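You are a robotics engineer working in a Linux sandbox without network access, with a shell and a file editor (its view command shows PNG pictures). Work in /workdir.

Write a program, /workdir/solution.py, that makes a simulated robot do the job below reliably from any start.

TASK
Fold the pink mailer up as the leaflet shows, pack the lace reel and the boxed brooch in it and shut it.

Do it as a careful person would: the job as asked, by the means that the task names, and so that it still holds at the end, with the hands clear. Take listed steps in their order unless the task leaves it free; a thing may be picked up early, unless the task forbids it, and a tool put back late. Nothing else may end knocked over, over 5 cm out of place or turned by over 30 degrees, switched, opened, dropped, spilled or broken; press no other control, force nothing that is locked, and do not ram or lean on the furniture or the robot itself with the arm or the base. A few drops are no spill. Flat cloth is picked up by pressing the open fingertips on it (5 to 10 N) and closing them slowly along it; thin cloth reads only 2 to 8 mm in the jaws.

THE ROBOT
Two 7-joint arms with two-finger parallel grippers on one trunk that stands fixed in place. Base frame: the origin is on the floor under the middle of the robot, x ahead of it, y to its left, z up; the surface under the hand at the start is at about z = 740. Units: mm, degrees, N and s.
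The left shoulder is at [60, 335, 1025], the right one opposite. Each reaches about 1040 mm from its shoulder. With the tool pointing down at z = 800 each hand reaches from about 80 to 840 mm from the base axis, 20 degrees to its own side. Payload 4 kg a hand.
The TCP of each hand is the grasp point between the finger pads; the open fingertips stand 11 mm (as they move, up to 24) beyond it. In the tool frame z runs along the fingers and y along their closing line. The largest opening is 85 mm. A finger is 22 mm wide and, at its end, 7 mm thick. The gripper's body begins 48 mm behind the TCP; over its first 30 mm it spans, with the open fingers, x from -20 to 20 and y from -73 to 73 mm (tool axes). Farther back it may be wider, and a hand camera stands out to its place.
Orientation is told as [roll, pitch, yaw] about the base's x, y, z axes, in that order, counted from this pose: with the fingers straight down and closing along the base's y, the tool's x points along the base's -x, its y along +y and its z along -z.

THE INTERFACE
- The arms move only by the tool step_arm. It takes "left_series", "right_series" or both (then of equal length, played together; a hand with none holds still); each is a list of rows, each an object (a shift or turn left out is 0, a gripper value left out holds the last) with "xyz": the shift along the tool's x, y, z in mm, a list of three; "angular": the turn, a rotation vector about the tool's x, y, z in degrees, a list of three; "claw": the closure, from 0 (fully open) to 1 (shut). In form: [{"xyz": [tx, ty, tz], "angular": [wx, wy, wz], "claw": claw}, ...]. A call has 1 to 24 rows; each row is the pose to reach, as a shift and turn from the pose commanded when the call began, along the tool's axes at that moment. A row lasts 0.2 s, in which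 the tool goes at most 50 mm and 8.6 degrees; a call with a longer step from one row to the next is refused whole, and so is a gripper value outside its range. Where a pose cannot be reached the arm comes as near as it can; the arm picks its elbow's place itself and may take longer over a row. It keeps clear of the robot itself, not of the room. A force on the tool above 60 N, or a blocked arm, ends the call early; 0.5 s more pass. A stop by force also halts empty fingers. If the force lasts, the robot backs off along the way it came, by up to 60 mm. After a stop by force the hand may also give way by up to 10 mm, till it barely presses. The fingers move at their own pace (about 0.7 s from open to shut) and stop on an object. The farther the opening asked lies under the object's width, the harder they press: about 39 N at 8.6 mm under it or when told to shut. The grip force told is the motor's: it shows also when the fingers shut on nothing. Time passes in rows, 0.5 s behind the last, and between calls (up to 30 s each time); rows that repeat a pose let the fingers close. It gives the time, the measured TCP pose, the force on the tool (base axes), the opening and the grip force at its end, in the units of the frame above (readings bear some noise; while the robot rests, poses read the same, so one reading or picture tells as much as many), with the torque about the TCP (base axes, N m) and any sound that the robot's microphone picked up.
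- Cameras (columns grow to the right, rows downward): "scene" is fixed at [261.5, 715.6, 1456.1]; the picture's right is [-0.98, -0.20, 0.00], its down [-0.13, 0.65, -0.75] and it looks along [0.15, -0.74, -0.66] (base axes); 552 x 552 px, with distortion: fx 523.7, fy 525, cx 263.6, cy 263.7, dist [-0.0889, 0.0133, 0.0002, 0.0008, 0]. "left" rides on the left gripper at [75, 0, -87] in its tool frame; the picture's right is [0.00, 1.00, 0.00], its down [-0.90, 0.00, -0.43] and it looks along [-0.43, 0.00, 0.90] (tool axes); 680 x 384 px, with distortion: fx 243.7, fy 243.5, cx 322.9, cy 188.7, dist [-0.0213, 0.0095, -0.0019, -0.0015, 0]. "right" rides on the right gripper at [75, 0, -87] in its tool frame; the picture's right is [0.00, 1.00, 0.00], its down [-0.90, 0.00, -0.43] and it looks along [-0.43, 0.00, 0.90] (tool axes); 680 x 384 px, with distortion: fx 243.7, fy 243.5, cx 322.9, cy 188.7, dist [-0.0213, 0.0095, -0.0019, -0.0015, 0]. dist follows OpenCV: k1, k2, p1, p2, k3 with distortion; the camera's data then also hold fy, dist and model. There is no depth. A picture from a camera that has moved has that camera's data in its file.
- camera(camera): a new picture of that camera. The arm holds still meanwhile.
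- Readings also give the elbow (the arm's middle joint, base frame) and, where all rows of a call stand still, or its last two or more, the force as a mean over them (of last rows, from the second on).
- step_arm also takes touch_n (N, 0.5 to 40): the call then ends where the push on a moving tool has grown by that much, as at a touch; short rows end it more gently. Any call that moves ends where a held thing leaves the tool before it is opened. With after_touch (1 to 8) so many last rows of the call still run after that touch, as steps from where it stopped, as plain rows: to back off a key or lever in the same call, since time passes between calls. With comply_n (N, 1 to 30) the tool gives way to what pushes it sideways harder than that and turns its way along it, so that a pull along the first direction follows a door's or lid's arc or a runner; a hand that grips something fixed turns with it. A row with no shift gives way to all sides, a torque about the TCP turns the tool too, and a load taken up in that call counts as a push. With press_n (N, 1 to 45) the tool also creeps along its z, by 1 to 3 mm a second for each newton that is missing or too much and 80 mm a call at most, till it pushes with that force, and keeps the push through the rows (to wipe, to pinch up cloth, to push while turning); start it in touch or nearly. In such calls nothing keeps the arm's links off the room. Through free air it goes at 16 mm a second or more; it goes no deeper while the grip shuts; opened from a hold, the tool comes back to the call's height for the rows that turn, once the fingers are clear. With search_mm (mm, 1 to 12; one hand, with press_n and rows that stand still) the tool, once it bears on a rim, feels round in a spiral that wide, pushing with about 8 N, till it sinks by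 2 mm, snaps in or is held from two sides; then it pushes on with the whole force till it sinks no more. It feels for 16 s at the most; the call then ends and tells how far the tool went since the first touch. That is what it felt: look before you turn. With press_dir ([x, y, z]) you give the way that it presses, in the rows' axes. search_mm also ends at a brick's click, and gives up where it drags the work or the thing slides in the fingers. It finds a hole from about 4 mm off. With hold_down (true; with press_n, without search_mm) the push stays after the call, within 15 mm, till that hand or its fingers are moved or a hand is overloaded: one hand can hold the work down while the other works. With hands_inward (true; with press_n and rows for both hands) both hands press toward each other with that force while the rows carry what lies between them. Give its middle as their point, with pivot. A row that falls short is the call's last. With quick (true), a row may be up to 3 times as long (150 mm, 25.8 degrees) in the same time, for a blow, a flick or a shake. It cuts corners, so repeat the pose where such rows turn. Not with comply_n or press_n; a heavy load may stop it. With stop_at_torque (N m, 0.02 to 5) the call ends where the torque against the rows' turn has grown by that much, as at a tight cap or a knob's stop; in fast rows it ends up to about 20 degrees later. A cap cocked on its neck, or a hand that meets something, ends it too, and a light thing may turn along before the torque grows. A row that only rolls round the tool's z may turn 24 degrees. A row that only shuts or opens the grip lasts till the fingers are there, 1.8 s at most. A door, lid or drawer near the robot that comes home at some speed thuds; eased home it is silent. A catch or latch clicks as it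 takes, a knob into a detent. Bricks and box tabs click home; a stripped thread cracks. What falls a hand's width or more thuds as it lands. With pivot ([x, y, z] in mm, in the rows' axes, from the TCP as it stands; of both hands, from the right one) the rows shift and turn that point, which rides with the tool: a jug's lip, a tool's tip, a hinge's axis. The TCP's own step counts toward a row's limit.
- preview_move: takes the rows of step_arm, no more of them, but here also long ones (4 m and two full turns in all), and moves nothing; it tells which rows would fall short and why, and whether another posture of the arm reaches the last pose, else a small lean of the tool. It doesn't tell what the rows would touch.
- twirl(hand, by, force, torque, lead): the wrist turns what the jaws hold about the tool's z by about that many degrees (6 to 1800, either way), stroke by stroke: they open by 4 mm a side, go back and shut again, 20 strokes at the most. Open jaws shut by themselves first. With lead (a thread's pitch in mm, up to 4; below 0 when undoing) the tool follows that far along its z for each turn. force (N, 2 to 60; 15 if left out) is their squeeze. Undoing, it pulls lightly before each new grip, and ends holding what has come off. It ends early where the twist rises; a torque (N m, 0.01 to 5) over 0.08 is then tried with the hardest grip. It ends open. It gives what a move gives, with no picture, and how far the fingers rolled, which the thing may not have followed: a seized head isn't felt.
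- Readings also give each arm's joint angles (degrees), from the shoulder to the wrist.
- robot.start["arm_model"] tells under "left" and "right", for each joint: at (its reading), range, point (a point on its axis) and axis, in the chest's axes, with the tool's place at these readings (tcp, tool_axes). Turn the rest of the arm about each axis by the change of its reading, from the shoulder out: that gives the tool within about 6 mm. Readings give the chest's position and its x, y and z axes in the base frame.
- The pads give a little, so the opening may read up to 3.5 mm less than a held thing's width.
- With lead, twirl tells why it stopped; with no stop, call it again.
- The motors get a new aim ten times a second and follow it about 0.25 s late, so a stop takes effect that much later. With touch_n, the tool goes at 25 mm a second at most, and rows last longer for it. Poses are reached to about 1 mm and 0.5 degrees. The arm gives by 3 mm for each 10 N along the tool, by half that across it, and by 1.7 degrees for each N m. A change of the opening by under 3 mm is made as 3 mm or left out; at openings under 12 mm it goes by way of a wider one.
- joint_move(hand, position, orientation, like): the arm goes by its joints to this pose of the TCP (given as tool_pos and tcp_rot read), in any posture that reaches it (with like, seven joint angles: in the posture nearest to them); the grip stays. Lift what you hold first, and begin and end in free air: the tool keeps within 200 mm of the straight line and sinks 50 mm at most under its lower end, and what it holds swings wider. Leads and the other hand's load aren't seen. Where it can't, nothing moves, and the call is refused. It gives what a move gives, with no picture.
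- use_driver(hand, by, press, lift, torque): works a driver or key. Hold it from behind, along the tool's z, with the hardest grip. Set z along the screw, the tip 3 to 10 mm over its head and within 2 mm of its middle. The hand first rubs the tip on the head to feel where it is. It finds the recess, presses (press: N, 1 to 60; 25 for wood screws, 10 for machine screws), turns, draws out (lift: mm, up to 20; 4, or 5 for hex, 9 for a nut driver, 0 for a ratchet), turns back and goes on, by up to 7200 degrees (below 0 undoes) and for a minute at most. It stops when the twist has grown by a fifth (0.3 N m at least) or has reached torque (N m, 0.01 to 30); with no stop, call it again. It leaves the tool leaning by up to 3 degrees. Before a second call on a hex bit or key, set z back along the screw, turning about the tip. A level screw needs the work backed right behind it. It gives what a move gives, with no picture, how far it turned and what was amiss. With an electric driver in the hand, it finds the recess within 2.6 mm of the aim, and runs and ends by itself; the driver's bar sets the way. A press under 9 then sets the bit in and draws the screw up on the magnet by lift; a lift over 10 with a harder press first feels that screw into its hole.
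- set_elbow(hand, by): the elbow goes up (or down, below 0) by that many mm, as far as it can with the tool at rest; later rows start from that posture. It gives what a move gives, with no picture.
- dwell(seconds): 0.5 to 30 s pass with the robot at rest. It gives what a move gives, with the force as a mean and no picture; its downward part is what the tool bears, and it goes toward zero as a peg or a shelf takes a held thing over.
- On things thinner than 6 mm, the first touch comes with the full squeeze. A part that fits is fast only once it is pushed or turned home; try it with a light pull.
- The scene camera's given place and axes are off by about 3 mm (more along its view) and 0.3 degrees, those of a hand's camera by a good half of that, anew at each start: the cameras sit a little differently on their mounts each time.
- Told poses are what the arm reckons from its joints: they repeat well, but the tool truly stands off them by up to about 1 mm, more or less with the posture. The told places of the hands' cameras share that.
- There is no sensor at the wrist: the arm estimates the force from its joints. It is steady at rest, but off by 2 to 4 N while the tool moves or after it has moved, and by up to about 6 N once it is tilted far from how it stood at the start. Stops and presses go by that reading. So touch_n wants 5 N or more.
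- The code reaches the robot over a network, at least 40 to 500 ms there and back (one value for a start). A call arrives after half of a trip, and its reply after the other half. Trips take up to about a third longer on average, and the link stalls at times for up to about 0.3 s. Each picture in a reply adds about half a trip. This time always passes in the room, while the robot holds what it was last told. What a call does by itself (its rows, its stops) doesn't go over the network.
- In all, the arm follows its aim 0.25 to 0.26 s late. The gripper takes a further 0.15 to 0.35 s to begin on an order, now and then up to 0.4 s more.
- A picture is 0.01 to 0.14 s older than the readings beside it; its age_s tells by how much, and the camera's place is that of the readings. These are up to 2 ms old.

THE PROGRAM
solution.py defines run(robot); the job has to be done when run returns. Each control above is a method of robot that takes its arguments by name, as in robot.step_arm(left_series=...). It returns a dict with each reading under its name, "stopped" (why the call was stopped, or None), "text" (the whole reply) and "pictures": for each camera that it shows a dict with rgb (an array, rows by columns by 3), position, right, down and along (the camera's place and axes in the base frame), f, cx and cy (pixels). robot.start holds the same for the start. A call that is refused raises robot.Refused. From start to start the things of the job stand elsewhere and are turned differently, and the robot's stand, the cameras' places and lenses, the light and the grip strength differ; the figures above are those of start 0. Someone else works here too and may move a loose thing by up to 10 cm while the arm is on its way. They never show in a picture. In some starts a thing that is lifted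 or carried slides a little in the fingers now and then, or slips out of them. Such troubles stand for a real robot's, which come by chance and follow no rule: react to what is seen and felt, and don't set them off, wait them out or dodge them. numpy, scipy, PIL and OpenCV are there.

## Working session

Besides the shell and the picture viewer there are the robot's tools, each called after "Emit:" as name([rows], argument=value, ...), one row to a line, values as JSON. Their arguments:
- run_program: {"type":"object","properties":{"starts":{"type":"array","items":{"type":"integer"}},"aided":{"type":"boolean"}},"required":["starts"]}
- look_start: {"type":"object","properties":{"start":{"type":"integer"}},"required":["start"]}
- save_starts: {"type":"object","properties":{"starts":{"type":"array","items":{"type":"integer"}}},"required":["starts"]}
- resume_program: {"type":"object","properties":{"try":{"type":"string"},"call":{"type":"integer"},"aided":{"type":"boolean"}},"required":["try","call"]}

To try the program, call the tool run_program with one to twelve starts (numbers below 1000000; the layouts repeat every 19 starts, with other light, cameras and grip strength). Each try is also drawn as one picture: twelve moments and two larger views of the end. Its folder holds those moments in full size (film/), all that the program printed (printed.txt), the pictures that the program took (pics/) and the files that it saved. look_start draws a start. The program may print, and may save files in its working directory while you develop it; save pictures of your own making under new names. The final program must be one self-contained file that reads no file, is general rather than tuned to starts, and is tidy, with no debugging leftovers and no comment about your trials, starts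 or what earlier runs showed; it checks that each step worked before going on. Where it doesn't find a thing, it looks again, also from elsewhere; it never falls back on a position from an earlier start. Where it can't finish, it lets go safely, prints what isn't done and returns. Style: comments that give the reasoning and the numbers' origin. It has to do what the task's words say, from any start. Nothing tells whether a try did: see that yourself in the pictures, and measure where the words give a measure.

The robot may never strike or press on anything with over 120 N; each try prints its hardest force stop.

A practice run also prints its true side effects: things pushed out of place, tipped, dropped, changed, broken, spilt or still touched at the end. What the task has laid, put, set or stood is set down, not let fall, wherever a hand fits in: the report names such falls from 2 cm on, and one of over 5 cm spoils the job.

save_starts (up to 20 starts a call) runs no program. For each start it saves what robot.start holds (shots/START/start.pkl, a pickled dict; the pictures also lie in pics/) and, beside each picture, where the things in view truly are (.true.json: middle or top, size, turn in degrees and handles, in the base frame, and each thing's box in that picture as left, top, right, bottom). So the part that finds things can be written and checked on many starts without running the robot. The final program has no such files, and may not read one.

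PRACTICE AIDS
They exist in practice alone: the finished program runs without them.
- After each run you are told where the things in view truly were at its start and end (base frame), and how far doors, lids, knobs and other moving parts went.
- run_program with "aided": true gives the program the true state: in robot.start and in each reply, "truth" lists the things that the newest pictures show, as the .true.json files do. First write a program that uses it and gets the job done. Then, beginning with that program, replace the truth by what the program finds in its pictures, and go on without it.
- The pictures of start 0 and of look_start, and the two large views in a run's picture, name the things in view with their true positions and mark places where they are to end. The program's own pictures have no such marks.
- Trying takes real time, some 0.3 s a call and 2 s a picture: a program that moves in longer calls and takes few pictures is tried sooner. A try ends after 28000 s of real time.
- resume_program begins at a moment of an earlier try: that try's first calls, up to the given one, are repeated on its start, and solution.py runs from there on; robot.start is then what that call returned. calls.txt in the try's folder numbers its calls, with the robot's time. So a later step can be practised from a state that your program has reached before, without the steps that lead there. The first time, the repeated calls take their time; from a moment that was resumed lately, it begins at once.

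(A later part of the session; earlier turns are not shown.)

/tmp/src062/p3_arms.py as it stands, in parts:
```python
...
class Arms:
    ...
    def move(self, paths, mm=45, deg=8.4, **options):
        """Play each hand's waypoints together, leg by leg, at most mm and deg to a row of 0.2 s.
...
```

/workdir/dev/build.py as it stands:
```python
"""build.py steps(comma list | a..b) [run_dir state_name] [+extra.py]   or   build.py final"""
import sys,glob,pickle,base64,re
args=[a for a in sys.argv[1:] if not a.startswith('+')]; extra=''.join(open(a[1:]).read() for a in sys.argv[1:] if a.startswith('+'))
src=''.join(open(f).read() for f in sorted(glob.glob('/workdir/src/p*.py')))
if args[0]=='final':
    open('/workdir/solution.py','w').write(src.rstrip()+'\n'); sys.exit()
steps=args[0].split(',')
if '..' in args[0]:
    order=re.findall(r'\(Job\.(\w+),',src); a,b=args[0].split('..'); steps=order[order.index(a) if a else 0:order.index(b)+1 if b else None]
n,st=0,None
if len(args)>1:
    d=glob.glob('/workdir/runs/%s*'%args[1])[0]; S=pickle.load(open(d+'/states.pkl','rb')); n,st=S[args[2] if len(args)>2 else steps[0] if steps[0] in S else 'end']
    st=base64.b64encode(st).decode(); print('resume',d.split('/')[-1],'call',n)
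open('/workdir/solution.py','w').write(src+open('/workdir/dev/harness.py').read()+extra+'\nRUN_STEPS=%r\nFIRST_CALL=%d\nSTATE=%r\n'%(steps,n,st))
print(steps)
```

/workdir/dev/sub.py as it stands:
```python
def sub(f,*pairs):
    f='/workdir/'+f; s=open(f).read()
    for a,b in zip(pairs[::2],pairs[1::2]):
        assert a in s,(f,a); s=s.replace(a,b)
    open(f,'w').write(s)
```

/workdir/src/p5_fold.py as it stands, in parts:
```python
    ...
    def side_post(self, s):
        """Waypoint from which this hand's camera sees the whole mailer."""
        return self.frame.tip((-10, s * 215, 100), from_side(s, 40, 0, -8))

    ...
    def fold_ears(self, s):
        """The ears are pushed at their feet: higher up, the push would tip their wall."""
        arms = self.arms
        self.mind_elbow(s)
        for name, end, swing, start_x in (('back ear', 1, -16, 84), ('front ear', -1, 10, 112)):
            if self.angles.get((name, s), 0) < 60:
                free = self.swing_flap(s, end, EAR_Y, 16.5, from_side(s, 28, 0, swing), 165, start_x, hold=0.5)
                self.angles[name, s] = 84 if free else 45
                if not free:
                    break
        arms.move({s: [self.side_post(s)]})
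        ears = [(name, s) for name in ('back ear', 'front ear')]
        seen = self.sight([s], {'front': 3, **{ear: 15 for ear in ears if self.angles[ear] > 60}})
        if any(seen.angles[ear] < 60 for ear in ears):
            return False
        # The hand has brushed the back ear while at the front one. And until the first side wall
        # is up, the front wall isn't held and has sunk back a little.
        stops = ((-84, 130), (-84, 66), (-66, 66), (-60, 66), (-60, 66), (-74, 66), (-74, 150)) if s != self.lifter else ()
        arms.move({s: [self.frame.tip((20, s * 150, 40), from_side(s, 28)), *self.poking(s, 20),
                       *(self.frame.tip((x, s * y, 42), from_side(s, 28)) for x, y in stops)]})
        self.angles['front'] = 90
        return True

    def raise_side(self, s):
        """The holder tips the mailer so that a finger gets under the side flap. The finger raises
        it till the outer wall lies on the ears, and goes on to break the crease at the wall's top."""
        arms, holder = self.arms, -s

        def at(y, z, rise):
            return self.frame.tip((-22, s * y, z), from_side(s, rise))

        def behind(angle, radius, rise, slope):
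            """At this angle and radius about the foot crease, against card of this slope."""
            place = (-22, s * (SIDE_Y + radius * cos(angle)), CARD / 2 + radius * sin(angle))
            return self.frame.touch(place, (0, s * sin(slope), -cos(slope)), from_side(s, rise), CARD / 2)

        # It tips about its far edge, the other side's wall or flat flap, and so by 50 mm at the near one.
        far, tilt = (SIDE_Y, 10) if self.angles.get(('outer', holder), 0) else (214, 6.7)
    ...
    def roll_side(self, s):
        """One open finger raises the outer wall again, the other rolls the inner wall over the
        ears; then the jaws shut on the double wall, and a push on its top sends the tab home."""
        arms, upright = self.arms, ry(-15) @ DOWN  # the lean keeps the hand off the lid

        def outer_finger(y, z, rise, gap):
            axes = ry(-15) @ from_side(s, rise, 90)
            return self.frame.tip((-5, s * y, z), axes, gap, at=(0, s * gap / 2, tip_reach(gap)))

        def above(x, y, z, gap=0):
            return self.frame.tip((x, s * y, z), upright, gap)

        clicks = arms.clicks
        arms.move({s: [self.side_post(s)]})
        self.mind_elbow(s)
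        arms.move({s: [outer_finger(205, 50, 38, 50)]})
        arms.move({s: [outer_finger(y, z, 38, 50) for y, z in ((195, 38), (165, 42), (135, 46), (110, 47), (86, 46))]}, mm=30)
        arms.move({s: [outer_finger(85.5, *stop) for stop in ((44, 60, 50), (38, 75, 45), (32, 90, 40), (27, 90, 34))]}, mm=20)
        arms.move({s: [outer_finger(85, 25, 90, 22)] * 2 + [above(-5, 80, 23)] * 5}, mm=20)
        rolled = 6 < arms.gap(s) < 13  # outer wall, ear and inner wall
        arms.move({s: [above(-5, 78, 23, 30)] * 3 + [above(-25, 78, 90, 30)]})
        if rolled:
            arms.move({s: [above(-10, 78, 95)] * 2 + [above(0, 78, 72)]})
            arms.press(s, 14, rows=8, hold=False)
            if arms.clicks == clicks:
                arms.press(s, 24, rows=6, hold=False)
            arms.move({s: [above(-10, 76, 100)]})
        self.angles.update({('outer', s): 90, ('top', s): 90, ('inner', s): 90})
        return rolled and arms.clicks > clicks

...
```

```bash
cd /workdir && cat src/p6_pack.py src/p7_run.py
```

```text
    def let_go_of_box(self):
        arms, s = self.arms, -self.lifter
        arms.release(s, 35)
        arms.move({s: [self.frame.tip((-52, s * 50, 90), from_side(s, 60), 35), self.side_post(s)],
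                   -s: [(None, None, None), self.side_post(-s)]})
        seen = self.sight(HAND, {'lid': 5, **{('outer', s): 5 for s in HAND}})
        self.closer = self.hand_for(self.items['round'])
        return all(abs(seen.angles['outer', s] - 90) < 12 for s in HAND)

    # -- Packing ----------------------------------------------------------------------------------

    def hand_for(self, item):
        return LEFT if self.frame.local(item.origin)[1] > 0 else RIGHT

    def plan_grasp(self, shape):
        """(hand, Frame of the thing turned to the jaws, lean) with room for the wrist and the hand.

        The jaws close across the box. The reel goes to the back of it, so that hand leans away
        from the lid. The last joint's range lets a hand turn inward only."""
        item = self.items[shape]
        s, mailer = self.hand_for(item), rim_points(self.frame, self.angles)
        if shape == 'round':
            choices = [(s * yaw, 17) for yaw in range(0, 181, 15)]
        else:
            choices = [(s * ((s * item.yaw + 20) % 90 - 20 + more), lean) for lean in (0, 10) for more in (0, 90)]

        def want(choice):
            position, axes, _ = waypoint = self.gripping(Frame(item.x, item.y, choice[0]), shape, choice[1], 0, 0)
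            hand = position + HAND_CORNERS @ axes.T
            clearance = np.linalg.norm(hand[:, None] - mailer, axis=2).min()
            return max(ROOM[0] + 10 - wrist_room(s, waypoint), 0) + 2 * max(25 - clearance, 0)

        yaw, lean = min(choices, key=want)
        return s, Frame(item.x, item.y, yaw), lean

    @staticmethod
    def gripping(place, shape, lean, z, gap, tilt=0):
        """Waypoint of the jaws round a thing that is z above this place. The tilt is about its lower
        edge on the side that the hand then leans to."""
        tips = vec(GRIP_X[shape], 0, 5 + 11 * sin(lean))  # their lowest corner 5 mm up the thing
        edge = vec(0, -np.sign(tilt) * ITEM_WIDTH / 2, 0)
        return place.tip(edge + rx(tilt) @ (tips - edge) + vec(0, 0, z), rx(tilt) @ ry(-lean) @ DOWN, gap,
                         at=(0, 0, tip_reach(ITEM_WIDTH)))

    def spot_item(self, s, shape):
        """Note where this hand's camera shows the thing, and return how far that is from where it was."""
        view, item = self.arms.view(s), self.items[shape]
        score, place = fit_item(view, item.x, item.y, TABLE_Z + ITEM_HEIGHT, shape, reach=50)
        # Between the fingers, in their shade, the outline is fainter; so less will do where it's expected.
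        if score < (0.3 if place.offset(item)[0] < 5 else ITEM_SCORE):
            place = find_items([view]).get(shape)
        self.items[shape] = place or item
        return place.offset(item)[0] if place else np.inf

    def search_item(self, shape):
        """Look over the table from above, from several places."""
        arms = self.arms
        arms.move({s: [(vec(*arms.aim[s][0][:2], 1000), None, 85)] for s in HAND})
        for x, y in SURVEY:
            arms.move({s: [(vec(x, self.frame.y / 2 + s * y, 1030), ry(18) @ DOWN, 85)] for s in HAND})
            place = find_items([arms.view(s) for s in HAND]).get(shape)
            if place:
                return place
        raise Failed('the %s is not to be seen' % ITEM_NAME[shape])

    def pick_up(self, shape):
        """Returns the hand that holds the thing, its place and the hand's lean; None if it failed."""
        arms = self.arms
        s, place, lean = self.plan_grasp(shape)
        # It may be moved at any time, and jaws that shut beside its middle would tip it over.
        for z, tolerance in ((110, 12), (28, 5), (0, 4)):
            free = arms.move({s: [self.gripping(place, shape, lean, z, 85)]}, **({} if z else {'touch_n': 10}))
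            moved = self.spot_item(s, shape)
            if moved > tolerance or not free:
                break
            item = self.items[shape]
            if z:
                place = Frame(item.x, item.y, place.yaw + (wrap(item.yaw - place.yaw, 90) if shape == 'square' else 0))
        else:
            arms.move({s: [(None, None, 44)] * 5})
            if abs(arms.gap(s) - 53) < 4:
                return s, place, lean
            arms.grip(s, 85)
        arms.move({s: [self.gripping(place, shape, lean, 110, 85)]})
        if moved == np.inf and self.spot_item(s, shape) == np.inf:
            self.items[shape] = self.search_item(shape)
        return None

    def pack(self, shape):
        """The hand's links are wider than the box leaves room for beside a wall, so the thing is
        tilted, set down on its inner edge and let go. It is carried low for as long as it can be."""
        arms = self.arms
        held = self.pick_up(shape)
        if not held:
            return False
        s, place, lean = held
        side = self.closer if shape == 'round' else -self.closer
        x, y = SLOT[shape]

        def over_slot(z, gap, back=0, inward=0):
            return self.gripping(self.frame.shifted(x - back, side * (y - inward)), shape, lean, CARD + 0.5 + z, gap, side * 17)

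        beside = self.frame.shifted(-20, s * 215)
        try:
            arms.move({s: [self.gripping(place, shape, lean, 15, 44), self.gripping(beside, shape, lean, 18, 44),
                           self.gripping(self.frame.shifted(-20, s * 135), shape, lean, 78, 44),
                           over_slot(75, 44, 12, 15), over_slot(40, 44, 4, 8), over_slot(14, 44)]}, carrying=True)
            arms.move({s: [over_slot(0, 44)]}, carrying=True, touch_n=8)
        except Slipped:
            self.items[shape] = Frame(*arms.pose(s)[0][:2], 0)
            if abs(self.frame.local(arms.pose(s)[0])[1]) > SIDE_Y:
                arms.move({s: [(arms.pose(s)[0] + vec(0, 0, 80), None, 85)]})
                return False
        arms.release(s, 62)
        arms.move({s: [(arms.aim[s][0] + vec(0, 0, 20), None, 62), over_slot(55, 62, 0, 8), over_slot(110, 62, 20, 8),
                       self.frame.tip((0, 0, 125), DOWN, 85)]})
        found = self.find_in_box(s, shape)
        arms.move({s: [self.frame.tip((-20, s * 140, 140), from_side(s, 70, 45), 85), self.side_post(s)]})
        return found

    def find_in_box(self, s, shape):
        score, place = fit_item(self.arms.view(s), *self.frame.origin[:2], TABLE_Z + CARD + ITEM_HEIGHT, shape, reach=50)
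        if score > 0.4:
            self.items[shape] = place
        return score > 0.4

    # -- The lid ------------------------------------------------------------------------------------
    #
    # It has no catch: only the tuck flap's spring against the front wall keeps it shut. So that
    # flap is bent no farther than it takes to enter, and is held from its first bend until it is in.

    def hold_lid(self):
        """Slide the open jaws over a flat wing and pinch the upright lid."""
        arms, s = self.arms, -self.closer
        arms.move({side: [self.side_post(side)] for side in HAND})
        for side in HAND:
            self.mind_elbow(side)
        self.sight(HAND, {'lid': 5})

        def astride(y):
            return self.frame.tip((END_X + 0.8, s * y, 115), from_side(s, 10), 36)

        arms.move({s: [astride(160), astride(59)]})
        if not self.pinched(s):
            arms.grip(s, 36)
            arms.move({s: [astride(160)]})
            return False
        self.bear_down(s, 15)
        return True

    def hold_wing(self):
        """Fold the other wing square and pinch it flat on the lid, as a handle to swing the lid by."""
        arms, s = self.arms, self.closer

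        def astride(x, y, gap):
            return self.frame.tip((x, s * y, 125), from_side(s, 14, 0, 3), gap, at=(0, 0, tip_reach(gap)))

        arms.move({s: [self.frame.tip((40, s * 180, 125), from_side(s, 20, 0, -16))]})
        self.swing_flap(s, 1, WING_Y, 118, from_side(s, 10, 0, -16), 140, longer=2)
        arms.move({s: [astride(40, 135, 50)] * 3 + [astride(40, 90, 50), astride(40, 52, 50)]}, mm=20)
        arms.move({s: [astride(44, 52, 36), astride(48, 52, 20)] + [astride(51, 52, 0)] * 5})
        if not 4.5 < arms.gap(s) < 14:  # lid and wing, with the crease's bulge
            arms.grip(s, 36)
            arms.move({s: [astride(44, 160, 36)]})
            return False
        self.bear_down(s, 15)
        self.angles['wing', s] = 175
        return True

    def fold_wing(self):
        arms, s = self.arms, -self.closer
        if arms.gap(s) > 1:
            arms.release(s, 30)
            arms.move({s: [self.frame.tip((END_X + 0.8, s * 150, 120), from_side(s, 10), 30)]})
        self.swing_flap(s, 1, WING_Y, 118, from_side(s, 10, 0, -16), 172, longer=2, hold=1.5)
        self.angles['wing', s] = 96
        arms.move({s: [self.frame.tip((-10, s * 200, 150), from_side(s, 30, 0, -8))]})
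        return self.sight_creases(s, {('wing', s): 15})['wing', s] > 80

    def on_lid(self, lid, off=CARD / 2):
        """Waypoint of the free hand's shut, upright fingers on the lid's outside, near its front."""
        return self.frame.touch(HINGE + 78 * leaning(lid), leaning(lid - 90), DOWN, off)

    def tuck_shows(self, s, lid):
        """Whether this hand's camera shows card where the tuck flap's end is if it has sprung out."""
        view = self.arms.view(s)
        spots = HINGE + LID * leaning(lid) + 42 * leaning(lid + 60) + np.outer(np.arange(-40, 41, 5), (0, 1, 0))
        return view.sample(view.pink, view.project(self.frame.point(spots))[None]).mean() > 0.5

    def tuck_in(self):
        """One hand swings the lid while the other bends the tuck flap and leads it in behind the
        front wall; that hand then takes the lid over. It pushes close to the pinch, or the box
        would twist in the jaws."""
        arms, s, guide = self.arms, self.closer, -self.closer
        position, axes = arms.pose(s)

        def swung(lid):
            pivot, turn = self.frame.point(HINGE), self.frame.axes @ ry(-lid) @ self.frame.axes.T
            return pivot + turn @ (position - pivot) - vec(0, 0, 1), turn @ axes, 0

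        def on_tuck(lid, tuck, radius=38, off=CARD / 2):
            place = HINGE + LID * leaning(lid) + radius * leaning(lid + tuck) + vec(0, s * 15, 0)
            return self.frame.touch(place, leaning(lid + tuck - 90), DOWN, off)

        def swing(*stops, deg):
            """Returns the weight that both hands then put on the box."""
            arms.move({s: [swung(stop[0]) for stop in stops], guide: [on_tuck(*stop) for stop in stops]}, deg=deg)
            return arms.force(s)[2] + arms.force(guide)[2]

        arms.move({guide: [self.frame.tip((20, guide * 170, 230), from_side(guide, 70, 45))]})
        # The flap's tip clears the front wall from 106 degrees on; the box gives way by a few more.
        for bend in (114, 120, 126):
            arms.move({guide: [self.frame.tip((60, guide * 30, 250), DOWN), on_tuck(0, 0, 85, 14), on_tuck(0, 0, off=14),
                               *(on_tuck(0, tuck) for tuck in (0, 20, 45, 70, 92))]}, mm=30)
            before = swing((8, 95, 42), (20, 98, 46), (35, 106, 48), (48, bend, 48), deg=5)
            for lid, stops in ((62, [(57, bend, 48), (62, bend - 2, 42)]), (65, [(65, bend - 5, 36)])):
                landed = swing(*stops, deg=3) > before + 7  # on the wall's top, it adds 10 N or more
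                if landed:
                    break
            arms.move({guide: [on_tuck(lid, 108, 30, 12), on_tuck(lid, 108, -40, 12), self.on_lid(lid, 35)]})
            if not landed and not self.tuck_shows(guide, lid):
                break
            arms.move({guide: [self.frame.tip((0, guide * 30, 260), DOWN)]})
            arms.move({s: [swung(lid) for lid in (45, 30, 15, 0)]}, deg=6)
        else:
            return False
        arms.move({guide: [self.on_lid(67)]})
        arms.release(s, 16)
        arms.move({s: [(arms.aim[s][0] + self.frame.axes @ vec(-8, s * 90, 14), None, 16)]}, mm=20)
        return True

    def shut_lid(self):
        """Press the lid home, and wait while its crease takes the set."""
        arms, s = self.arms, -self.closer
        above = self.frame.tip((-20, s * 140, 160), from_side(s, 70, 45))
        if self.frame.offset(Frame(*arms.aim[s][0][:2], 0))[0] > 120:
            arms.move({s: [above, self.on_lid(55, 40), self.on_lid(55, 10)]})
        arms.move({s: [self.on_lid(78), self.on_lid(88)]}, touch_n=12)
        arms.press(s, 10, rows=6, hold=False)
        arms.wait(3)
        arms.move({s: [self.on_lid(90, 15)]}, mm=4)
        arms.move({s: [self.on_lid(90, 70), above, self.side_post(s)], -s: [(None, None, 0)] + [self.side_post(-s)]})
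        arms.wait(3)
        self.angles.update({'lid': 90, 'tuck': 90, ('wing', LEFT): 98, ('wing', RIGHT): 98})
        return self.sight(HAND, {'lid': 8}).angles['lid'] > 80

    def clear_hands(self):
        self.arms.move({s: [self.frame.tip((-30, s * 230, 230), from_side(s, 65), 85)] for s in HAND})
        return True

    def give_up(self):
        """Set down what is carried, open the jaws, and draw the hands back along their fingers."""
        arms = self.arms
        for s in HAND:
            arms.settle(s)
            if abs(arms.gap(s) - 53) < 4 and arms.squeeze(s) > 10:
                arms.move({s: [(arms.aim[s][0] - vec(0, 0, 110), None, None)]}, touch_n=8)
            arms.release(s, min(arms.gap(s) + 12, 85))
            back = arms.aim[s][0] - 80 * arms.aim[s][1][:, 2]
            arms.move({s: [(back, None, None), (vec(*back[:2], max(back[2], TABLE_Z + 200)), None, None)]}, touch_n=20)

    def pack_reel(self):
        return self.pack('round')

    def pack_brooch(self):
        return self.pack('square')

    def first_ears(self):
        return self.fold_ears(-self.lifter)

    def first_raise(self):
        return self.raise_side(-self.lifter)

    def first_roll(self):
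        return self.roll_side(-self.lifter)

    def second_ears(self):
        return self.fold_ears(self.lifter)

    def second_raise(self):
        return self.raise_side(self.lifter)

    def second_roll(self):
        return self.roll_side(self.lifter)


# (step, tries, what it does). A step tells whether it worked and can be begun again if it didn't.
STEPS = (
    (Job.survey, 1, 'find the blank and the two things'),
    (Job.place_blank, 1, 'bring the blank to the edge of the table'),
    (Job.crease_back, 3, 'crease the back wall'),
    (Job.fold_front, 3, 'fold the front wall up'),
    (Job.hold_back_wall, 3, 'fold the back wall up'),
    (Job.move_in, 1, 'move the mailer from the edge'),
    (Job.first_ears, 3, 'fold the first ears in'),
    (Job.first_raise, 3, 'raise the first side wall'),
    (Job.first_roll, 4, 'roll the first side wall over'),
    (Job.change_hands, 3, 'change hands'),
    (Job.second_ears, 3, 'fold the other ears in'),
    (Job.second_raise, 3, 'raise the other side wall'),
    (Job.second_roll, 4, 'roll the other side wall over'),
    (Job.let_go_of_box, 1, 'check the box'),
    (Job.pack_reel, 10, 'pack the lace reel'),
    (Job.pack_brooch, 10, 'pack the boxed brooch'),
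    (Job.hold_lid, 3, 'take the lid'),
    (Job.hold_wing, 3, 'fold the first wing'),
    (Job.fold_wing, 3, 'fold the other wing'),
    (Job.tuck_in, 1, 'lead the tuck flap in'),
    (Job.shut_lid, 2, 'shut the lid'),
    (Job.clear_hands, 1, 'clear the hands'),
)


def run(robot):
    job = Job(robot)
    for number, (step, tries, _) in enumerate(STEPS):
        try:
            if not any(step(job) for _ in range(tries)):
                raise Failed('its check failed')
        except (Failed, robot.Refused) as trouble:
            print('Could not %s: %s.' % (STEPS[number][2], trouble))
            print('Not done: %s.' % '; '.join(what for _, _, what in STEPS[number:]))
            with contextlib.suppress(Failed, robot.Refused):
                job.give_up()
            return
    print('The mailer is folded, packed and shut.')
```

```bash
cd /workdir && cat src/p3_arms.py dev/harness.py && python dev/build.py ..
```

```text
# ---------------------------------------------------------------------------------------------
# Arms
# ---------------------------------------------------------------------------------------------

class Failed(Exception):
    """A step didn't work and can't be put right."""


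class Slipped(Exception):
    """The thing being carried has left the jaws."""


class Arms:
    """Moves by absolute waypoints (TCP, tool axes, opening); a None in one keeps the last value."""

    def __init__(self, robot):
        self.robot, self.now = robot, robot.start
        self.aim = {s: self.pose(s) for s in HAND}  # the commanded poses, which rows count from
        self.strained = set()  # hands whose commanded pose is only estimated, after a push
        self.mounts = {s: np.zeros(6) for s in HAND}
        self.clicks = 0

    def pose(self, s):
        turn = Rotation.from_euler('xyz', self.now[HAND[s] + '_tcp_rot'], degrees=True)
        return vec(*self.now[HAND[s] + '_tool_pos']), turn.as_matrix() @ DOWN

    def force(self, s):
        return vec(*self.now[HAND[s] + '_force'])

    def gap(self, s):
        return self.now[HAND[s] + '_finger_gap']

    def squeeze(self, s):
        return self.now[HAND[s] + '_finger_force']

    def joints(self, s):
        return self.now[HAND[s] + '_joint angles']

    def load(self, s):
        return np.linalg.norm(self.force(s))

    def miss(self, s):
        return np.linalg.norm(self.pose(s)[0] - self.aim[s][0])

    def settle(self, s):
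        """In free air, and after a stop, the measured pose is the commanded one."""
        self.aim[s] = self.pose(s)
        self.strained.discard(s)

    def note(self, reply):
        self.now = reply
        self.clicks += str(reply.get('heard', '')).count('click')

    def view(self, s):
        return View(self.robot.camera(camera=HAND[s])['pictures'][HAND[s]], self.mounts[s])

    def wait(self, seconds):
        self.note(self.robot.dwell(seconds=seconds))

    def grip(self, s, gap):
        """In a call of its own, so that the fingers are there before the arm goes on."""
        self.move({s: [(None, None, gap)] * 2})

    def release(self, s, gap):
        """Open, and end a push, so that the hand doesn't dive when it comes free."""
        self.move({s: [(*self.pose(s), gap)] * 3})

    def press(self, s, newtons, rows=3, hold=True, turn=np.eye(3)):
        """Bear straight down; with hold the push stays while the other hand works."""
        position, axes = self.aim[s]
        self.play({s: [(position, turn @ axes, None)] * rows}, press_n=newtons, hold_down=hold,
                  press_dir=(axes.T @ vec(0, 0, -1)).tolist())
        self.settle(s)
        self.strained.add(s)
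        if hold:  # the arm gives 3 mm for 10 N
            self.aim[s] = self.aim[s][0] - 0.3 * self.force(s) * (0.5, 0.5, 1), turn @ axes

    def move(self, paths, mm=45, deg=8.4, **options):
        """Play each hand's waypoints together, leg by leg, at most mm and deg to a row of 0.2 s.
        Returns False if a touch ended the move."""
        rows = {s: [] for s in paths}
        last = dict(self.aim)
        for k in range(max(map(len, paths.values()))):
            legs, count = {}, 1
            for s, path in paths.items():
                position, axes, gap = path[min(k, len(path) - 1)]
                position = last[s][0] if position is None else position
                axes = last[s][1] if axes is None else axes
                shift, turn = position - last[s][0], Rotation.from_matrix(last[s][1].T @ axes).as_rotvec()
                legs[s], last[s] = (*last[s], shift, turn, gap), (position, axes)
                size = max(np.linalg.norm(shift) / mm, np.degrees(np.linalg.norm(turn)) / deg)
                count = max(count, int(np.ceil(size - 1e-6)))
            for s, (position, axes, shift, turn, gap) in legs.items():
                rows[s] += [(position + f * shift, axes @ Rotation.from_rotvec(f * turn).as_matrix(), gap)
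                            for f in np.arange(1, count + 1) / count]
        return self.play(rows, **options)

    def play(self, rows, carrying=False, **options):
        for first in range(0, max(map(len, rows.values())), 24):
            series = {}
            for s, path in rows.items():
                origin, start = self.aim[s]
                series[HAND[s] + '_series'] = [
                    {'xyz': ((position - origin) @ start).tolist(),
                     'angular': Rotation.from_matrix(start.T @ axes).as_rotvec(degrees=True).tolist(),
                     **({} if gap is None else {'claw': float(np.clip(1 - gap / 85, 0, 1))})}
                    for position, axes, gap in path[first:first + 24]]
                self.aim[s] = path[first:first + 24][-1][:2]
            self.note(self.robot.step_arm(**series, **options))
            stopped = self.now['stopped'] or ''
            short = re.search(r'out of reach.*?row (\d+).*?short by ([\d.]+) mm', self.now['text'])
            for s in rows:
                if stopped or short or (s in self.strained and self.load(s) < 6):
                    self.settle(s)
            if 'held thing' in stopped and carrying:
                raise Slipped
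            # The rest still has to be played if only a flap has passed between the jaws, or if a
            # joint's stop has kept a hand a few mm from one row.
            if 'held thing' in stopped or (short and not stopped and float(short.group(2)) < 12):
                row = re.search(r'row (\d+)', stopped) or short
                first += int(row.group(1)) - bool(stopped) if row else 0
                return self.move({s: path[first:] for s, path in rows.items()}, carrying=carrying, **options)
            if stopped and 'touch_n' in options:
                return False
            if stopped or short:
                raise Failed(stopped or 'a hand cannot reach its place')
            if 'press_n' not in options and any(self.load(s) < 6 and self.miss(s) > 25 for s in rows):
                raise Failed('a hand did not get where it was sent')
        return True

    def take_posture(self, s, waypoint, joints):
        position, axes, _ = waypoint
        turn = Rotation.from_matrix(axes @ DOWN.T).as_euler('xyz', degrees=True)
        self.note(self.robot.joint_move(hand=HAND[s], position=position.tolist(),
                                        orientation=turn.tolist(), like=list(joints)))
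        self.settle(s)


# ======================= development harness (not part of the final program) =======================
import pickle, sys, traceback, time as _time, base64
np.set_printoptions(suppress=True, precision=1, linewidth=250)
_LOG = open('log.txt', 'w')
def log(*a): print(*a, file=_LOG, flush=True)
TRUTH, RECORD, JOINTS = {}, [], []
SHORT = {'front':'fw','back':'bw','lid':'l','tuck':'tf','back ear':'be','front ear':'fe','wing':'lw','outer':'ow','top':'wt','inner':'iw'}
def short(n): return SHORT[n] if isinstance(n,str) else ('l' if n[1]>0 else 'r')+SHORT[n[0]]
def true_angles(): return {''.join(w[0] for w in n.split()[2:]): t['now'] for n, t in TRUTH.items() if 'now' in t}
def true_pose():
    m = TRUTH.get('pink mailer')
    return None if not m else vec(m['centre'][0], m['centre'][1], wrap(m['yaw'] + 90))
class Spy:
    def __init__(s, robot, n0): s.r, s.start, s.Refused, s.n, s.arms, s.prev, s.where = robot, robot.start, robot.Refused, n0, None, {}, ''; s.see(robot.start)
    def see(s, o):
        for t in o.get('truth') or []: TRUTH[t['name']] = t
    def __getattr__(s, name):
        def call(**kw):
            o = getattr(s.r, name)(**kw); s.n += 1; s.see(o)
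            fr = [f for f in traceback.extract_stack()[:-1] if f.name not in ('move','play','view','<listcomp>','<dictcomp>','sight','wait','grip','press','call','release','pinched','bear_down','sight_creases','tuck_shows')][-1]
            if name == 'camera':
                RECORD.append((s.n, kw['camera'], {k: dict(v) for k, v in TRUTH.items()})); return o
            JOINTS.append((s.n, name, kw, {k: v for k, v in o.items() if k not in ('pictures', 'truth')}))
            A = true_angles(); ch = ' '.join('%s=%.0f' % (k, v) for k, v in sorted(A.items()) if abs(v - s.prev.get(k, 0)) >= 1.5)
            s.prev.update({k: v for k, v in A.items() if abs(v - s.prev.get(k, 0)) >= 1.5})
            txt = ''
            for h in HAND:
                if HAND[h] + '_series' in kw or name != 'step_arm':
                    e = np.linalg.norm(vec(*o[HAND[h] + '_tool_pos']) - s.arms.aim[h][0])
                    txt += ' %s F%d,%d,%d e%.0f g%.0f' % (HAND[h][0], *np.round(o[HAND[h] + '_force']), e, o[HAND[h] + '_finger_gap'])
                    if 'press_n' in kw: txt += ' z%.1f G%d' % (o[HAND[h] + '_tool_pos'][2] - 740, o[HAND[h] + '_finger_force'])
                    if wrist_room(h, s.arms.aim[h]) < 256: txt += ' NEAR'
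                    J, E = np.round(o[HAND[h] + '_joint angles']).astype(int), o[HAND[h] + '_elbow']
                    if abs(E[1]) > 600 or E[2] < 900: txt += ' ELBOW%d,%d' % (E[1], E[2])
                    if (J[5] > 0 and fr.name not in ('crease_back','fold_front')) or J[5] < -114 or max(abs(J[4]), abs(J[6])) > 172 or name == 'joint_move' and kw['hand'] == HAND[h]: txt += ' J%s' % J
            txt += ''.join(' TEXT ' + l[:170] for l in o['text'].splitlines() if ':' not in l[:20] and 'joints allow' not in l and 'still pressing' not in l and not o.get('stopped'))
            m = TRUTH.get('pink mailer'); tp = true_pose()
            where = '' if tp is None else '[%d %d %d t%d]' % (*tp, m.get('tilt', 0))
            where, s.where = ('' if where == getattr(s, 'where', '') else where), where
            log('%d t%.0f %s:%d%s' % (s.n, o['time'], fr.name[:12], fr.lineno, txt), where, ch,
                ('HEARD %s' % o['heard']) if o.get('heard') else '', ('STOP %s' % o['stopped'][:80]) if o.get('stopped') else '')
            return o
        return call
def describe(job, seen):
    tp, A = true_pose(), true_angles(); f = seen.frame
    e = vec(f.x, f.y, f.yaw) - (0 if tp is None else tp); e[2] = wrap(e[2])
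    log('   sight', e, '+-', vec(*[seen.spread[k] for k in ('x','y','yaw')]), 'n%d' % seen.support,
        ' '.join('%s %.0f(%.0f)' % (short(k), seen.angles[k], A.get(short(k), np.nan)) for k in seen.spread if k not in ('x','y','yaw')))
_sight = Job.sight
def sight(self, *a, **k):
    RECORD.append(('sight', (self.frame.x, self.frame.y, self.frame.yaw), dict(self.angles), a, k, dict(self.arms.mounts)))
    seen = _sight(self, *a, **k); describe(self, seen); return seen
Job.sight = sight
_sc = Job.sight_creases
def sight_creases(self, s, free):
    r = _sc(self, s, free); A = true_angles()
    log('   creases', ' '.join('%s %.0f(%.0f)' % (short(k), r[k], A.get(short(k), np.nan)) for k in free)); return r
Job.sight_creases = sight_creases
_ts = Job.tuck_shows
def tuck_shows(self, s, lid):
    r = _ts(self, s, lid); log('   tuck_shows', r); return r
Job.tuck_shows = tuck_shows
_fit = fit_item
def fit_item(view, x, y, z, shape, reach=14):
    r = _fit(view, x, y, z, shape, reach)
    if reach > 14: log('   fit', shape, '%.2f' % r[0], vec(r[1].x, r[1].y, r[1].yaw), TRUTH.get(ITEM_NAME[shape], {}).get('centre'))
    return r
def state(job):
    F = lambda f: f and (f.x, f.y, f.yaw)
    d = {k: v for k, v in job.__dict__.items() if k not in ('arms', 'start_views', 'frame', 'items')}
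    return dict(d, frame=F(job.frame), items={k: F(v) for k, v in job.items.items()}, aim=dict(job.arms.aim), strained=set(job.arms.strained), mounts=job.arms.mounts, clicks=job.arms.clicks)
def restore(job, d):
    d = dict(d); job.arms.strained = d.pop('strained', set(HAND)); job.arms.aim, job.arms.mounts, job.arms.clicks = d.pop('aim'), d.pop('mounts'), d.pop('clicks')
    job.frame = Frame(*d.pop('frame')); job.items = {k: Frame(*v) for k, v in d.pop('items').items()}; job.__dict__.update(d)
def run(robot):
    spy = Spy(robot, FIRST_CALL); job = Job(spy); spy.arms = job.arms; STATES = {}
    if STATE: restore(job, pickle.loads(base64.b64decode(STATE)))
    try:
        for name in RUN_STEPS:
            STATES[name] = (spy.n, pickle.dumps(state(job), 2)); pickle.dump(STATES, open('states.pkl', 'wb'))
            for attempt in range(max([n for f, n, _ in STEPS if f.__name__ == name] + [1])):
                if getattr(job, name)(): break
                log('!! %s did not work' % name)
            else: raise Failed(name)
            tp = true_pose(); f = job.frame
            log('== %s done; call %d; frame %s err %s' % (name, spy.n, vec(f.x, f.y, f.yaw), None if tp is None else vec(f.x, f.y, f.yaw) - tp))
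            if name.startswith('pack') or name == 'shut_lid':
                for k, n in ITEM_NAME.items():
                    if n in TRUTH and tp is not None: log('   ', n, 'true', Frame(*tp).local(TRUTH[n]['centre']), TRUTH[n].get('yaw'), TRUTH[n].get('tilt'), 'seen', job.frame.local(job.items[k].origin), job.items[k].yaw)
            if name == 'survey': log('   edge', job.edge * (57, 1), {k: vec(v.x, v.y, v.yaw) for k, v in job.items.items()})
            if name == 'place_blank': log('   mounts', job.arms.mounts, 'lifter', job.lifter)
        STATES['end'] = (spy.n, pickle.dumps(state(job), 2)); pickle.dump(STATES, open('states.pkl', 'wb'))
        log('ALL DONE', ' '.join('%s=%.0f' % kv for kv in sorted(true_angles().items())))
    except Exception:
        log(traceback.format_exc()[-700:]); print('FAILED', sys.exc_info()[1])
    pickle.dump(RECORD, open('record.pkl', 'wb')); pickle.dump(JOINTS, open('joints.pkl', 'wb'))
['survey', 'place_blank', 'crease_back', 'fold_front', 'hold_back_wall', 'move_in', 'first_ears', 'first_raise', 'first_roll', 'change_hands', 'second_ears', 'second_raise', 'second_roll', 'let_go_of_box', 'pack_reel', 'pack_brooch', 'hold_lid', 'hold_wing', 'fold_wing', 'tuck_in', 'shut_lid', 'clear_hands']
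```

```bash
cd /workdir && cat > /tmp/e.py <<'EOF'
exec(open('dev/sub.py').read())
sub('src/p5_fold.py',
"""        clicks = arms.clicks
        arms.move({s: [self.side_post(s)]})
""","""        arms.move({s: [self.side_post(s)]})
""",
"if arms.clicks == clicks:","if not arms.clicks:",
"return rolled and arms.clicks > clicks","return rolled and arms.clicks > 0",
"""        arms, holder = self.arms, -s

        def at(y, z, rise):""","""        arms, holder = self.arms, -s
        arms.clicks = 0  # the next one is this side's tab

        def at(y, z, rise):""")
sub('dev/harness.py',"('crease_back','fold_front')","('crease_back','fold_front','crease_on_table')")
EOF
python /tmp/e.py && python dev/build.py ..
```

```text
['survey', 'place_blank', 'crease_back', 'fold_front', 'hold_back_wall', 'move_in', 'first_ears', 'first_raise', 'first_roll', 'change_hands', 'second_ears', 'second_raise', 'second_roll', 'let_go_of_box', 'pack_reel', 'pack_brooch', 'hold_lid', 'hold_wing', 'fold_wing', 'tuck_in', 'shut_lid', 'clear_hands']
```

Emit:
run_program(starts=[21,6,7,8], aided=true)

```text
start 21: the program ran to its end; ended at 147 s after 56 calls; force stops 0; side effects: none; picture: runs/066_start21/film.png
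truly, at the start (base frame, mm): pink mailer middle [392.0, 73.0, 741.0], turned -138.0 degrees; lace reel middle [313.0, 259.0, 749.0], turned 170.0 degrees; pink mailer inside top [395.0, 70.0, 743.0], turned -138.0 degrees; boxed brooch middle [352.0, -366.0, 749.0], turned -66.0 degrees; pink mailer left inner wall middle [528.0, 197.0, 741.0], turned to -0.0 degrees (shut 90.0, open 0.0); pink mailer tuck flap middle [556.0, -106.0, 741.0], turned to -0.0 degrees (shut 90.0, open 0.0); pink mailer left wall top middle [503.0, 174.0, 741.0], turned to -0.0 degrees (shut 90.0, open 0.0); pink mailer right lid wing middle [433.0, -113.0, 741.0], turned to 0.0 degrees (shut 90.0, open 0.0); pink mailer left outer wall middle [477.0, 150.0, 741.0], turned to -0.0 degrees (shut 90.0, open 0.0); pink mailer left front ear middle [413.0, 202.0, 741.0], turned to -0.0 degrees (shut 90.0, open 0.0); pink mailer lid middle [503.0, -49.0, 741.0], turned to -0.0 degrees (shut 90.0, open 0.0); pink mailer left back ear middle [523.0, 82.0, 741.0], turned to 0.0 degrees (shut 90.0, open 0.0); pink mailer right back ear middle [372.0, -57.0, 741.0], turned to 0.0 degrees (shut 90.0, open 0.0); pink mailer front wall middle [337.0, 133.0, 741.0], turned to 0.0 degrees (shut 90.0, open 0.0); pink mailer back wall middle [449.0, 11.0, 741.0], turned to -0.0 degrees (shut 90.0, open 0.0); mailer leaflet middle [737.0, -5.0, 873.0], turned -94.0 degrees
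truly, at the end (base frame, mm): pink mailer middle [314.0, -68.0, 742.0], turned -94.0 degrees; lace reel middle [313.0, 259.0, 749.0], turned 170.0 degrees; pink mailer inside top [318.0, -68.0, 743.0], turned -94.0 degrees; boxed brooch middle [352.0, -366.0, 749.0], turned -66.0 degrees; pink mailer right back ear middle [389.0, -175.0, 742.0], turned to 0.5 degrees (shut 90.0, open 0.0); pink mailer right wall top middle [304.0, -217.0, 742.0], turned to 0.0 degrees (shut 90.0, open 0.0); pink mailer right inner wall middle [302.0, -251.0, 742.0], turned to 0.0 degrees (shut 90.0, open 0.0); pink mailer right outer wall middle [306.0, -182.0, 742.0], turned to 0.0 degrees (shut 90.0, open 0.0); pink mailer right lid wing middle [472.0, -174.0, 742.0], turned to 0.4 degrees (shut 90.0, open 0.0); pink mailer right front ear middle [226.0, -164.0, 742.0], turned to 0.1 degrees (shut 90.0, open 0.0); pink mailer back wall middle [397.0, -73.0, 741.0], turned to 0.0 degrees (shut 90.0, open 0.0); pink mailer left outer wall middle [322.0, 47.0, 742.0], turned to 0.0 degrees (shut 90.0, open 0.0); pink mailer front wall middle [232.0, -62.0, 742.0], turned to -0.0 degrees (shut 90.0, open 0.0); pink mailer left back ear middle [403.0, 29.0, 742.0], turned to 0.3 degrees (shut 90.0, open 0.0); pink mailer lid middle [478.0, -79.0, 742.0], turned to 0.0 degrees (shut 90.0, open 0.0); pink mailer left front ear middle [240.0, 40.0, 742.0], turned to 0.0 degrees (shut 90.0, open 0.0)
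truly, parts that move: pink mailer left inner wall turns from 90 (shut) to 0 (open) degrees: -0 at the start, -0 to -0 on the way, 0 at the end; pink mailer tuck flap turns from 90 (shut) to 0 (open) degrees: -0 at the start, -0 to -0 on the way, -0 at the end; pink mailer left wall top turns from 90 (shut) to 0 (open) degrees: -0 at the start, -0 to 0.1 on the way, 0.1 at the end; pink mailer right lid wing turns from 90 (shut) to 0 (open) degrees: 0 at the start, 0 to 0.4 on the way, 0.4 at the end; pink mailer left outer wall turns from 90 (shut) to 0 (open) degrees: -0 at the start, -0 to 0.3 on the way, 0 at the end; pink mailer left front ear turns from 90 (shut) to 0 (open) degrees: -0 at the start, -0 to -0 on the way, 0 at the end; pink mailer lid turns from 90 (shut) to 0 (open) degrees: -0 at the start, -0 to 0.3 on the way, 0 at the end; pink mailer left back ear turns from 90 (shut) to 0 (open) degrees: 0 at the start, 0 to 0.3 on the way, 0.3 at the end
FAILED crease_back

start 6: the program ran to its end; ended at 380 s after 169 calls; force stops 0; side effects: none; picture: runs/066_start6/film.png
truly, at the start (base frame, mm): pink mailer middle [518.0, -63.0, 741.0], turned -108.0 degrees; lace reel middle [492.0, 275.0, 749.0], turned 93.0 degrees; pink mailer inside top [522.0, -64.0, 743.0], turned -108.0 degrees; boxed brooch middle [463.0, -378.0, 749.0], turned -89.0 degrees; pink mailer right inner wall middle [462.0, -238.0, 741.0], turned to -0.0 degrees (shut 90.0, open 0.0); pink mailer right wall top middle [472.0, -206.0, 741.0], turned to -0.0 degrees (shut 90.0, open 0.0); pink mailer right outer wall middle [483.0, -173.0, 741.0], turned to -0.0 degrees (shut 90.0, open 0.0); pink mailer right back ear middle [564.0, -186.0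, 741.0], turned to 0.0 degrees (shut 90.0, open 0.0); pink mailer right front ear middle [409.0, -136.0, 741.0], turned to -0.0 degrees (shut 90.0, open 0.0); pink mailer right lid wing middle [645.0, -204.0, 741.0], turned to 0.0 degrees (shut 90.0, open 0.0); pink mailer left front ear middle [473.0, 59.0, 741.0], turned to -0.0 degrees (shut 90.0, open 0.0); pink mailer back wall middle [598.0, -89.0, 741.0], turned to -0.0 degrees (shut 90.0, open 0.0); pink mailer left wall top middle [565.0, 79.0, 741.0], turned to -0.0 degrees (shut 90.0, open 0.0); pink mailer left outer wall middle [554.0, 46.0, 741.0], turned to -0.0 degrees (shut 90.0, open 0.0); pink mailer left inner wall middle [575.0, 112.0, 741.0], turned to -0.0 degrees (shut 90.0, open 0.0); pink mailer front wall middle [440.0, -38.0, 741.0], turned to 0.0 degrees (shut 90.0, open 0.0)
truly, at the end (base frame, mm): pink mailer left wall top middle [456.0, 44.0, 804.0], turned to 93.8 degrees (shut 90.0, open 0.0); pink mailer right wall top middle [451.0, -117.0, 804.0], turned to 90.4 degrees (shut 90.0, open 0.0); pink mailer left outer wall middle [456.0, 47.0, 773.0], turned to 89.6 degrees (shut 90.0, open 0.0); pink mailer right outer wall middle [450.0, -120.0, 773.0], turned to 89.6 degrees (shut 90.0, open 0.0); pink mailer left lid wing middle [457.0, 30.0, 780.0], turned to 103.3 degrees (shut 90.0, open 0.0); pink mailer right lid wing middle [452.0, -106.0, 779.0], turned to 95.6 degrees (shut 90.0, open 0.0); pink mailer right inner wall middle [451.0, -113.0, 774.0], turned to 88.9 degrees (shut 90.0, open 0.0); pink mailer lid middle [453.0, -36.0, 802.0], turned to 91.5 degrees (shut 90.0, open 0.0); pink mailer front wall middle [401.0, -35.0, 773.0], turned to 89.2 degrees (shut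 90.0, open 0.0); pink mailer tuck flap middle [404.0, -35.0, 772.0], turned to 88.1 degrees (shut 90.0, open 0.0); pink mailer back wall middle [504.0, -38.0, 773.0], turned to 91.2 degrees (shut 90.0, open 0.0)
truly, parts that move: pink mailer right inner wall turns from 90 (shut) to 0 (open) degrees: -0 at the start, -0 to 110.5 on the way, 88.9 at the end; pink mailer right wall top turns from 90 (shut) to 0 (open) degrees: -0 at the start, -0 to 98.9 on the way, 90.4 at the end; pink mailer right outer wall turns from 90 (shut) to 0 (open) degrees: -0 at the start, -0 to 90.1 on the way, 89.6 at the end; pink mailer right back ear turns from 90 (shut) to 0 (open) degrees: 0 at the start, 0 to 161.7 on the way, 89.5 at the end; pink mailer right front ear turns from 90 (shut) to 0 (open) degrees: -0 at the start, -38.7 to 156.5 on the way, 89.4 at the end; pink mailer right lid wing turns from 90 (shut) to 0 (open) degrees: 0 at the start, 0 to 169.8 on the way, 95.6 at the end; pink mailer left front ear turns from 90 (shut) to 0 (open) degrees: -0 at the start, -38.7 to 162.6 on the way, 89.4 at the end; pink mailer back wall turns from 90 (shut) to 0 (open) degrees: -0 at the start, -0 to 91.2 on the way, 91.2 at the end

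start 7: the program ran to its end; ended at 45 s after 12 calls; force stops 0; side effects: none; picture: runs/066_start7/film.png
truly, at the start (base frame, mm): pink mailer middle [546.0, -148.0, 741.0], turned 36.0 degrees; lace reel middle [450.0, 214.0, 749.0], turned 71.0 degrees; pink mailer inside top [544.0, -145.0, 743.0], turned 36.0 degrees; boxed brooch middle [515.0, -442.0, 749.0], turned 169.0 degrees; pink mailer left front ear middle [512.0, -274.0, 741.0], turned to -0.0 degrees (shut 90.0, open 0.0); pink mailer left inner wall middle [398.0, -257.0, 741.0], turned to -0.0 degrees (shut 90.0, open 0.0); pink mailer tuck flap middle [402.0, 47.0, 741.0], turned to -0.0 degrees (shut 90.0, open 0.0); pink mailer right lid wing middle [525.0, 41.0, 741.0], turned to 0.0 degrees (shut 90.0, open 0.0); pink mailer left wall top middle [425.0, -237.0, 741.0], turned to -0.0 degrees (shut 90.0, open 0.0); pink mailer lid middle [448.0, -15.0, 741.0], turned to -0.0 degrees (shut 90.0, open 0.0); pink mailer left outer wall middle [454.0, -216.0, 741.0], turned to -0.0 degrees (shut 90.0, open 0.0); pink mailer right back ear middle [580.0, -21.0, 741.0], turned to 0.0 degrees (shut 90.0, open 0.0); pink mailer back wall middle [497.0, -81.0, 741.0], turned to -0.0 degrees (shut 90.0, open 0.0); pink mailer left lid wing middle [372.0, -72.0, 741.0], turned to 0.0 degrees (shut 90.0, open 0.0); pink mailer front wall middle [595.0, -214.0, 741.0], turned to 0.0 degrees (shut 90.0, open 0.0); pink mailer left back ear middle [415.0, -143.0, 741.0], turned to 0.0 degrees (shut 90.0, open 0.0)
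truly, at the end (base frame, mm): pink mailer middle [500.0, -100.0, 742.0], turned 5.0 degrees; lace reel middle [450.0, 214.0, 749.0], turned 71.0 degrees; pink mailer inside top [500.0, -96.0, 743.0], turned 5.0 degrees; boxed brooch middle [515.0, -442.0, 749.0], turned 169.0 degrees; pink mailer back wall middle [494.0, -17.0, 742.0], turned to -0.0 degrees (shut 90.0, open 0.0); pink mailer front wall middle [507.0, -182.0, 742.0], turned to 0.1 degrees (shut 90.0, open 0.0); pink mailer left front ear middle [404.0, -189.0, 742.0], turned to 0.0 degrees (shut 90.0, open 0.0); pink mailer left outer wall middle [386.0, -109.0, 742.0], turned to 0.0 degrees (shut 90.0, open 0.0); pink mailer left back ear middle [392.0, -27.0, 742.0], turned to 0.0 degrees (shut 90.0, open 0.0); pink mailer lid middle [487.0, 64.0, 742.0], turned to 0.0 degrees (shut 90.0, open 0.0); pink mailer right back ear middle [596.0, -11.0, 742.0], turned to 0.2 degrees (shut 90.0, open 0.0); pink mailer left wall top middle [351.0, -112.0, 742.0], turned to -0.1 degrees (shut 90.0, open 0.0); pink mailer right outer wall middle [615.0, -91.0, 742.0], turned to -0.0 degrees (shut 90.0, open 0.0); pink mailer left lid wing middle [393.0, 56.0, 742.0], turned to 0.0 degrees (shut 90.0, open 0.0); pink mailer right lid wing middle [582.0, 71.0, 742.0], turned to 0.1 degrees (shut 90.0, open 0.0); pink mailer right front ear middle [609.0, -173.0, 742.0], turned to 0.1 degrees (shut 90.0, open 0.0)
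truly, parts that move: pink mailer left front ear turns from 90 (shut) to 0 (open) degrees: -0 at the start, -0 to -0 on the way, 0 at the end; pink mailer left inner wall turns from 90 (shut) to 0 (open) degrees: -0 at the start, -0 to -0 on the way, -0 at the end; pink mailer tuck flap turns from 90 (shut) to 0 (open) degrees: -0 at the start, -0 to -0 on the way, -0 at the end; pink mailer right lid wing turns from 90 (shut) to 0 (open) degrees: 0 at the start, 0 to 0.1 on the way, 0.1 at the end; pink mailer left wall top turns from 90 (shut) to 0 (open) degrees: -0 at the start, -0.1 to -0 on the way, -0.1 at the end; pink mailer lid turns from 90 (shut) to 0 (open) degrees: -0 at the start, -0 to -0 on the way, 0 at the end; pink mailer left outer wall turns from 90 (shut) to 0 (open) degrees: -0 at the start, -0 to -0 on the way, 0 at the end; pink mailer right back ear turns from 90 (shut) to 0 (open) degrees: 0 at the start, 0 to 0.2 on the way, 0.2 at the end
FAILED stopped in row 7 (right hand): the arm was blocked (hand on the other arm); the commanded pose is now the measured one

start 8: the program ran to its end; ended at 405 s after 204 calls; force stops 0; side effects: none; picture: runs/066_start8/film.png
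truly, at the start (base frame, mm): pink mailer middle [473.0, -64.0, 741.0], turned -147.0 degrees; lace reel middle [383.0, 232.0, 749.0], turned -86.0 degrees; pink mailer inside top [476.0, -68.0, 743.0], turned -147.0 degrees; boxed brooch middle [447.0, -428.0, 749.0], turned -137.0 degrees; pink mailer left front ear middle [515.0, 60.0, 741.0], turned to -0.0 degrees (shut 90.0, open 0.0); pink mailer right lid wing middle [482.0, -254.0, 741.0], turned to 0.0 degrees (shut 90.0, open 0.0); pink mailer tuck flap middle [604.0, -268.0, 741.0], turned to -0.0 degrees (shut 90.0, open 0.0); pink mailer left wall top middle [599.0, 17.0, 741.0], turned to -0.0 degrees (shut 90.0, open 0.0); pink mailer left inner wall middle [628.0, 35.0, 741.0], turned to -0.0 degrees (shut 90.0, open 0.0); pink mailer left outer wall middle [570.0, -2.0, 741.0], turned to -0.0 degrees (shut 90.0, open 0.0); pink mailer lid middle [562.0, -203.0, 741.0], turned to -0.0 degrees (shut 90.0, open 0.0); pink mailer front wall middle [429.0, 5.0, 741.0], turned to 0.0 degrees (shut 90.0, open 0.0); pink mailer right back ear middle [431.0, -188.0, 741.0], turned to 0.0 degrees (shut 90.0, open 0.0); pink mailer back wall middle [518.0, -134.0, 741.0], turned to -0.0 degrees (shut 90.0, open 0.0); pink mailer left back ear middle [604.0, -77.0, 741.0], turned to 0.0 degrees (shut 90.0, open 0.0); pink mailer left lid wing middle [642.0, -151.0, 741.0], turned to 0.0 degrees (shut 90.0, open 0.0)
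truly, at the end (base frame, mm): pink mailer right wall top middle [429.0, -167.0, 804.0], turned to 94.2 degrees (shut 90.0, open 0.0); pink mailer left wall top middle [433.0, -7.0, 804.0], turned to 94.8 degrees (shut 90.0, open 0.0); pink mailer left outer wall middle [433.0, -3.0, 773.0], turned to 89.6 degrees (shut 90.0, open 0.0); pink mailer right outer wall middle [429.0, -170.0, 773.0], turned to 89.6 degrees (shut 90.0, open 0.0); pink mailer right lid wing middle [431.0, -157.0, 779.0], turned to 95.1 degrees (shut 90.0, open 0.0); pink mailer right inner wall middle [429.0, -163.0, 773.0], turned to 85.1 degrees (shut 90.0, open 0.0); pink mailer left lid wing middle [434.0, -20.0, 780.0], turned to 103.3 degrees (shut 90.0, open 0.0); pink mailer lid middle [431.0, -87.0, 802.0], turned to 91.5 degrees (shut 90.0, open 0.0); pink mailer front wall middle [379.0, -85.0, 773.0], turned to 89.2 degrees (shut 90.0, open 0.0); pink mailer tuck flap middle [382.0, -86.0, 772.0], turned to 88.1 degrees (shut 90.0, open 0.0); pink mailer back wall middle [482.0, -88.0, 773.0], turned to 91.2 degrees (shut 90.0, open 0.0)
truly, parts that move: pink mailer left front ear turns from 90 (shut) to 0 (open) degrees: -0 at the start, -38.7 to 165.6 on the way, 89.4 at the end; pink mailer right lid wing turns from 90 (shut) to 0 (open) degrees: 0 at the start, -0.2 to 169.3 on the way, 95.1 at the end; pink mailer tuck flap turns from 90 (shut) to 0 (open) degrees: -0 at the start, -0 to 112.7 on the way, 88.1 at the end; pink mailer left wall top turns from 90 (shut) to 0 (open) degrees: -0 at the start, -0 to 99.3 on the way, 94.8 at the end; pink mailer left inner wall turns from 90 (shut) to 0 (open) degrees: -0 at the start, -0 to 109.6 on the way, 84.6 at the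 end; pink mailer left outer wall turns from 90 (shut) to 0 (open) degrees: -0 at the start, -0 to 90.4 on the way, 89.6 at the end; pink mailer lid turns from 90 (shut) to 0 (open) degrees: -0 at the start, -0 to 91.5 on the way, 91.5 at the end; pink mailer front wall turns from 90 (shut) to 0 (open) degrees: 0 at the start, 0 to 141.4 on the way, 89.2 at the end
```

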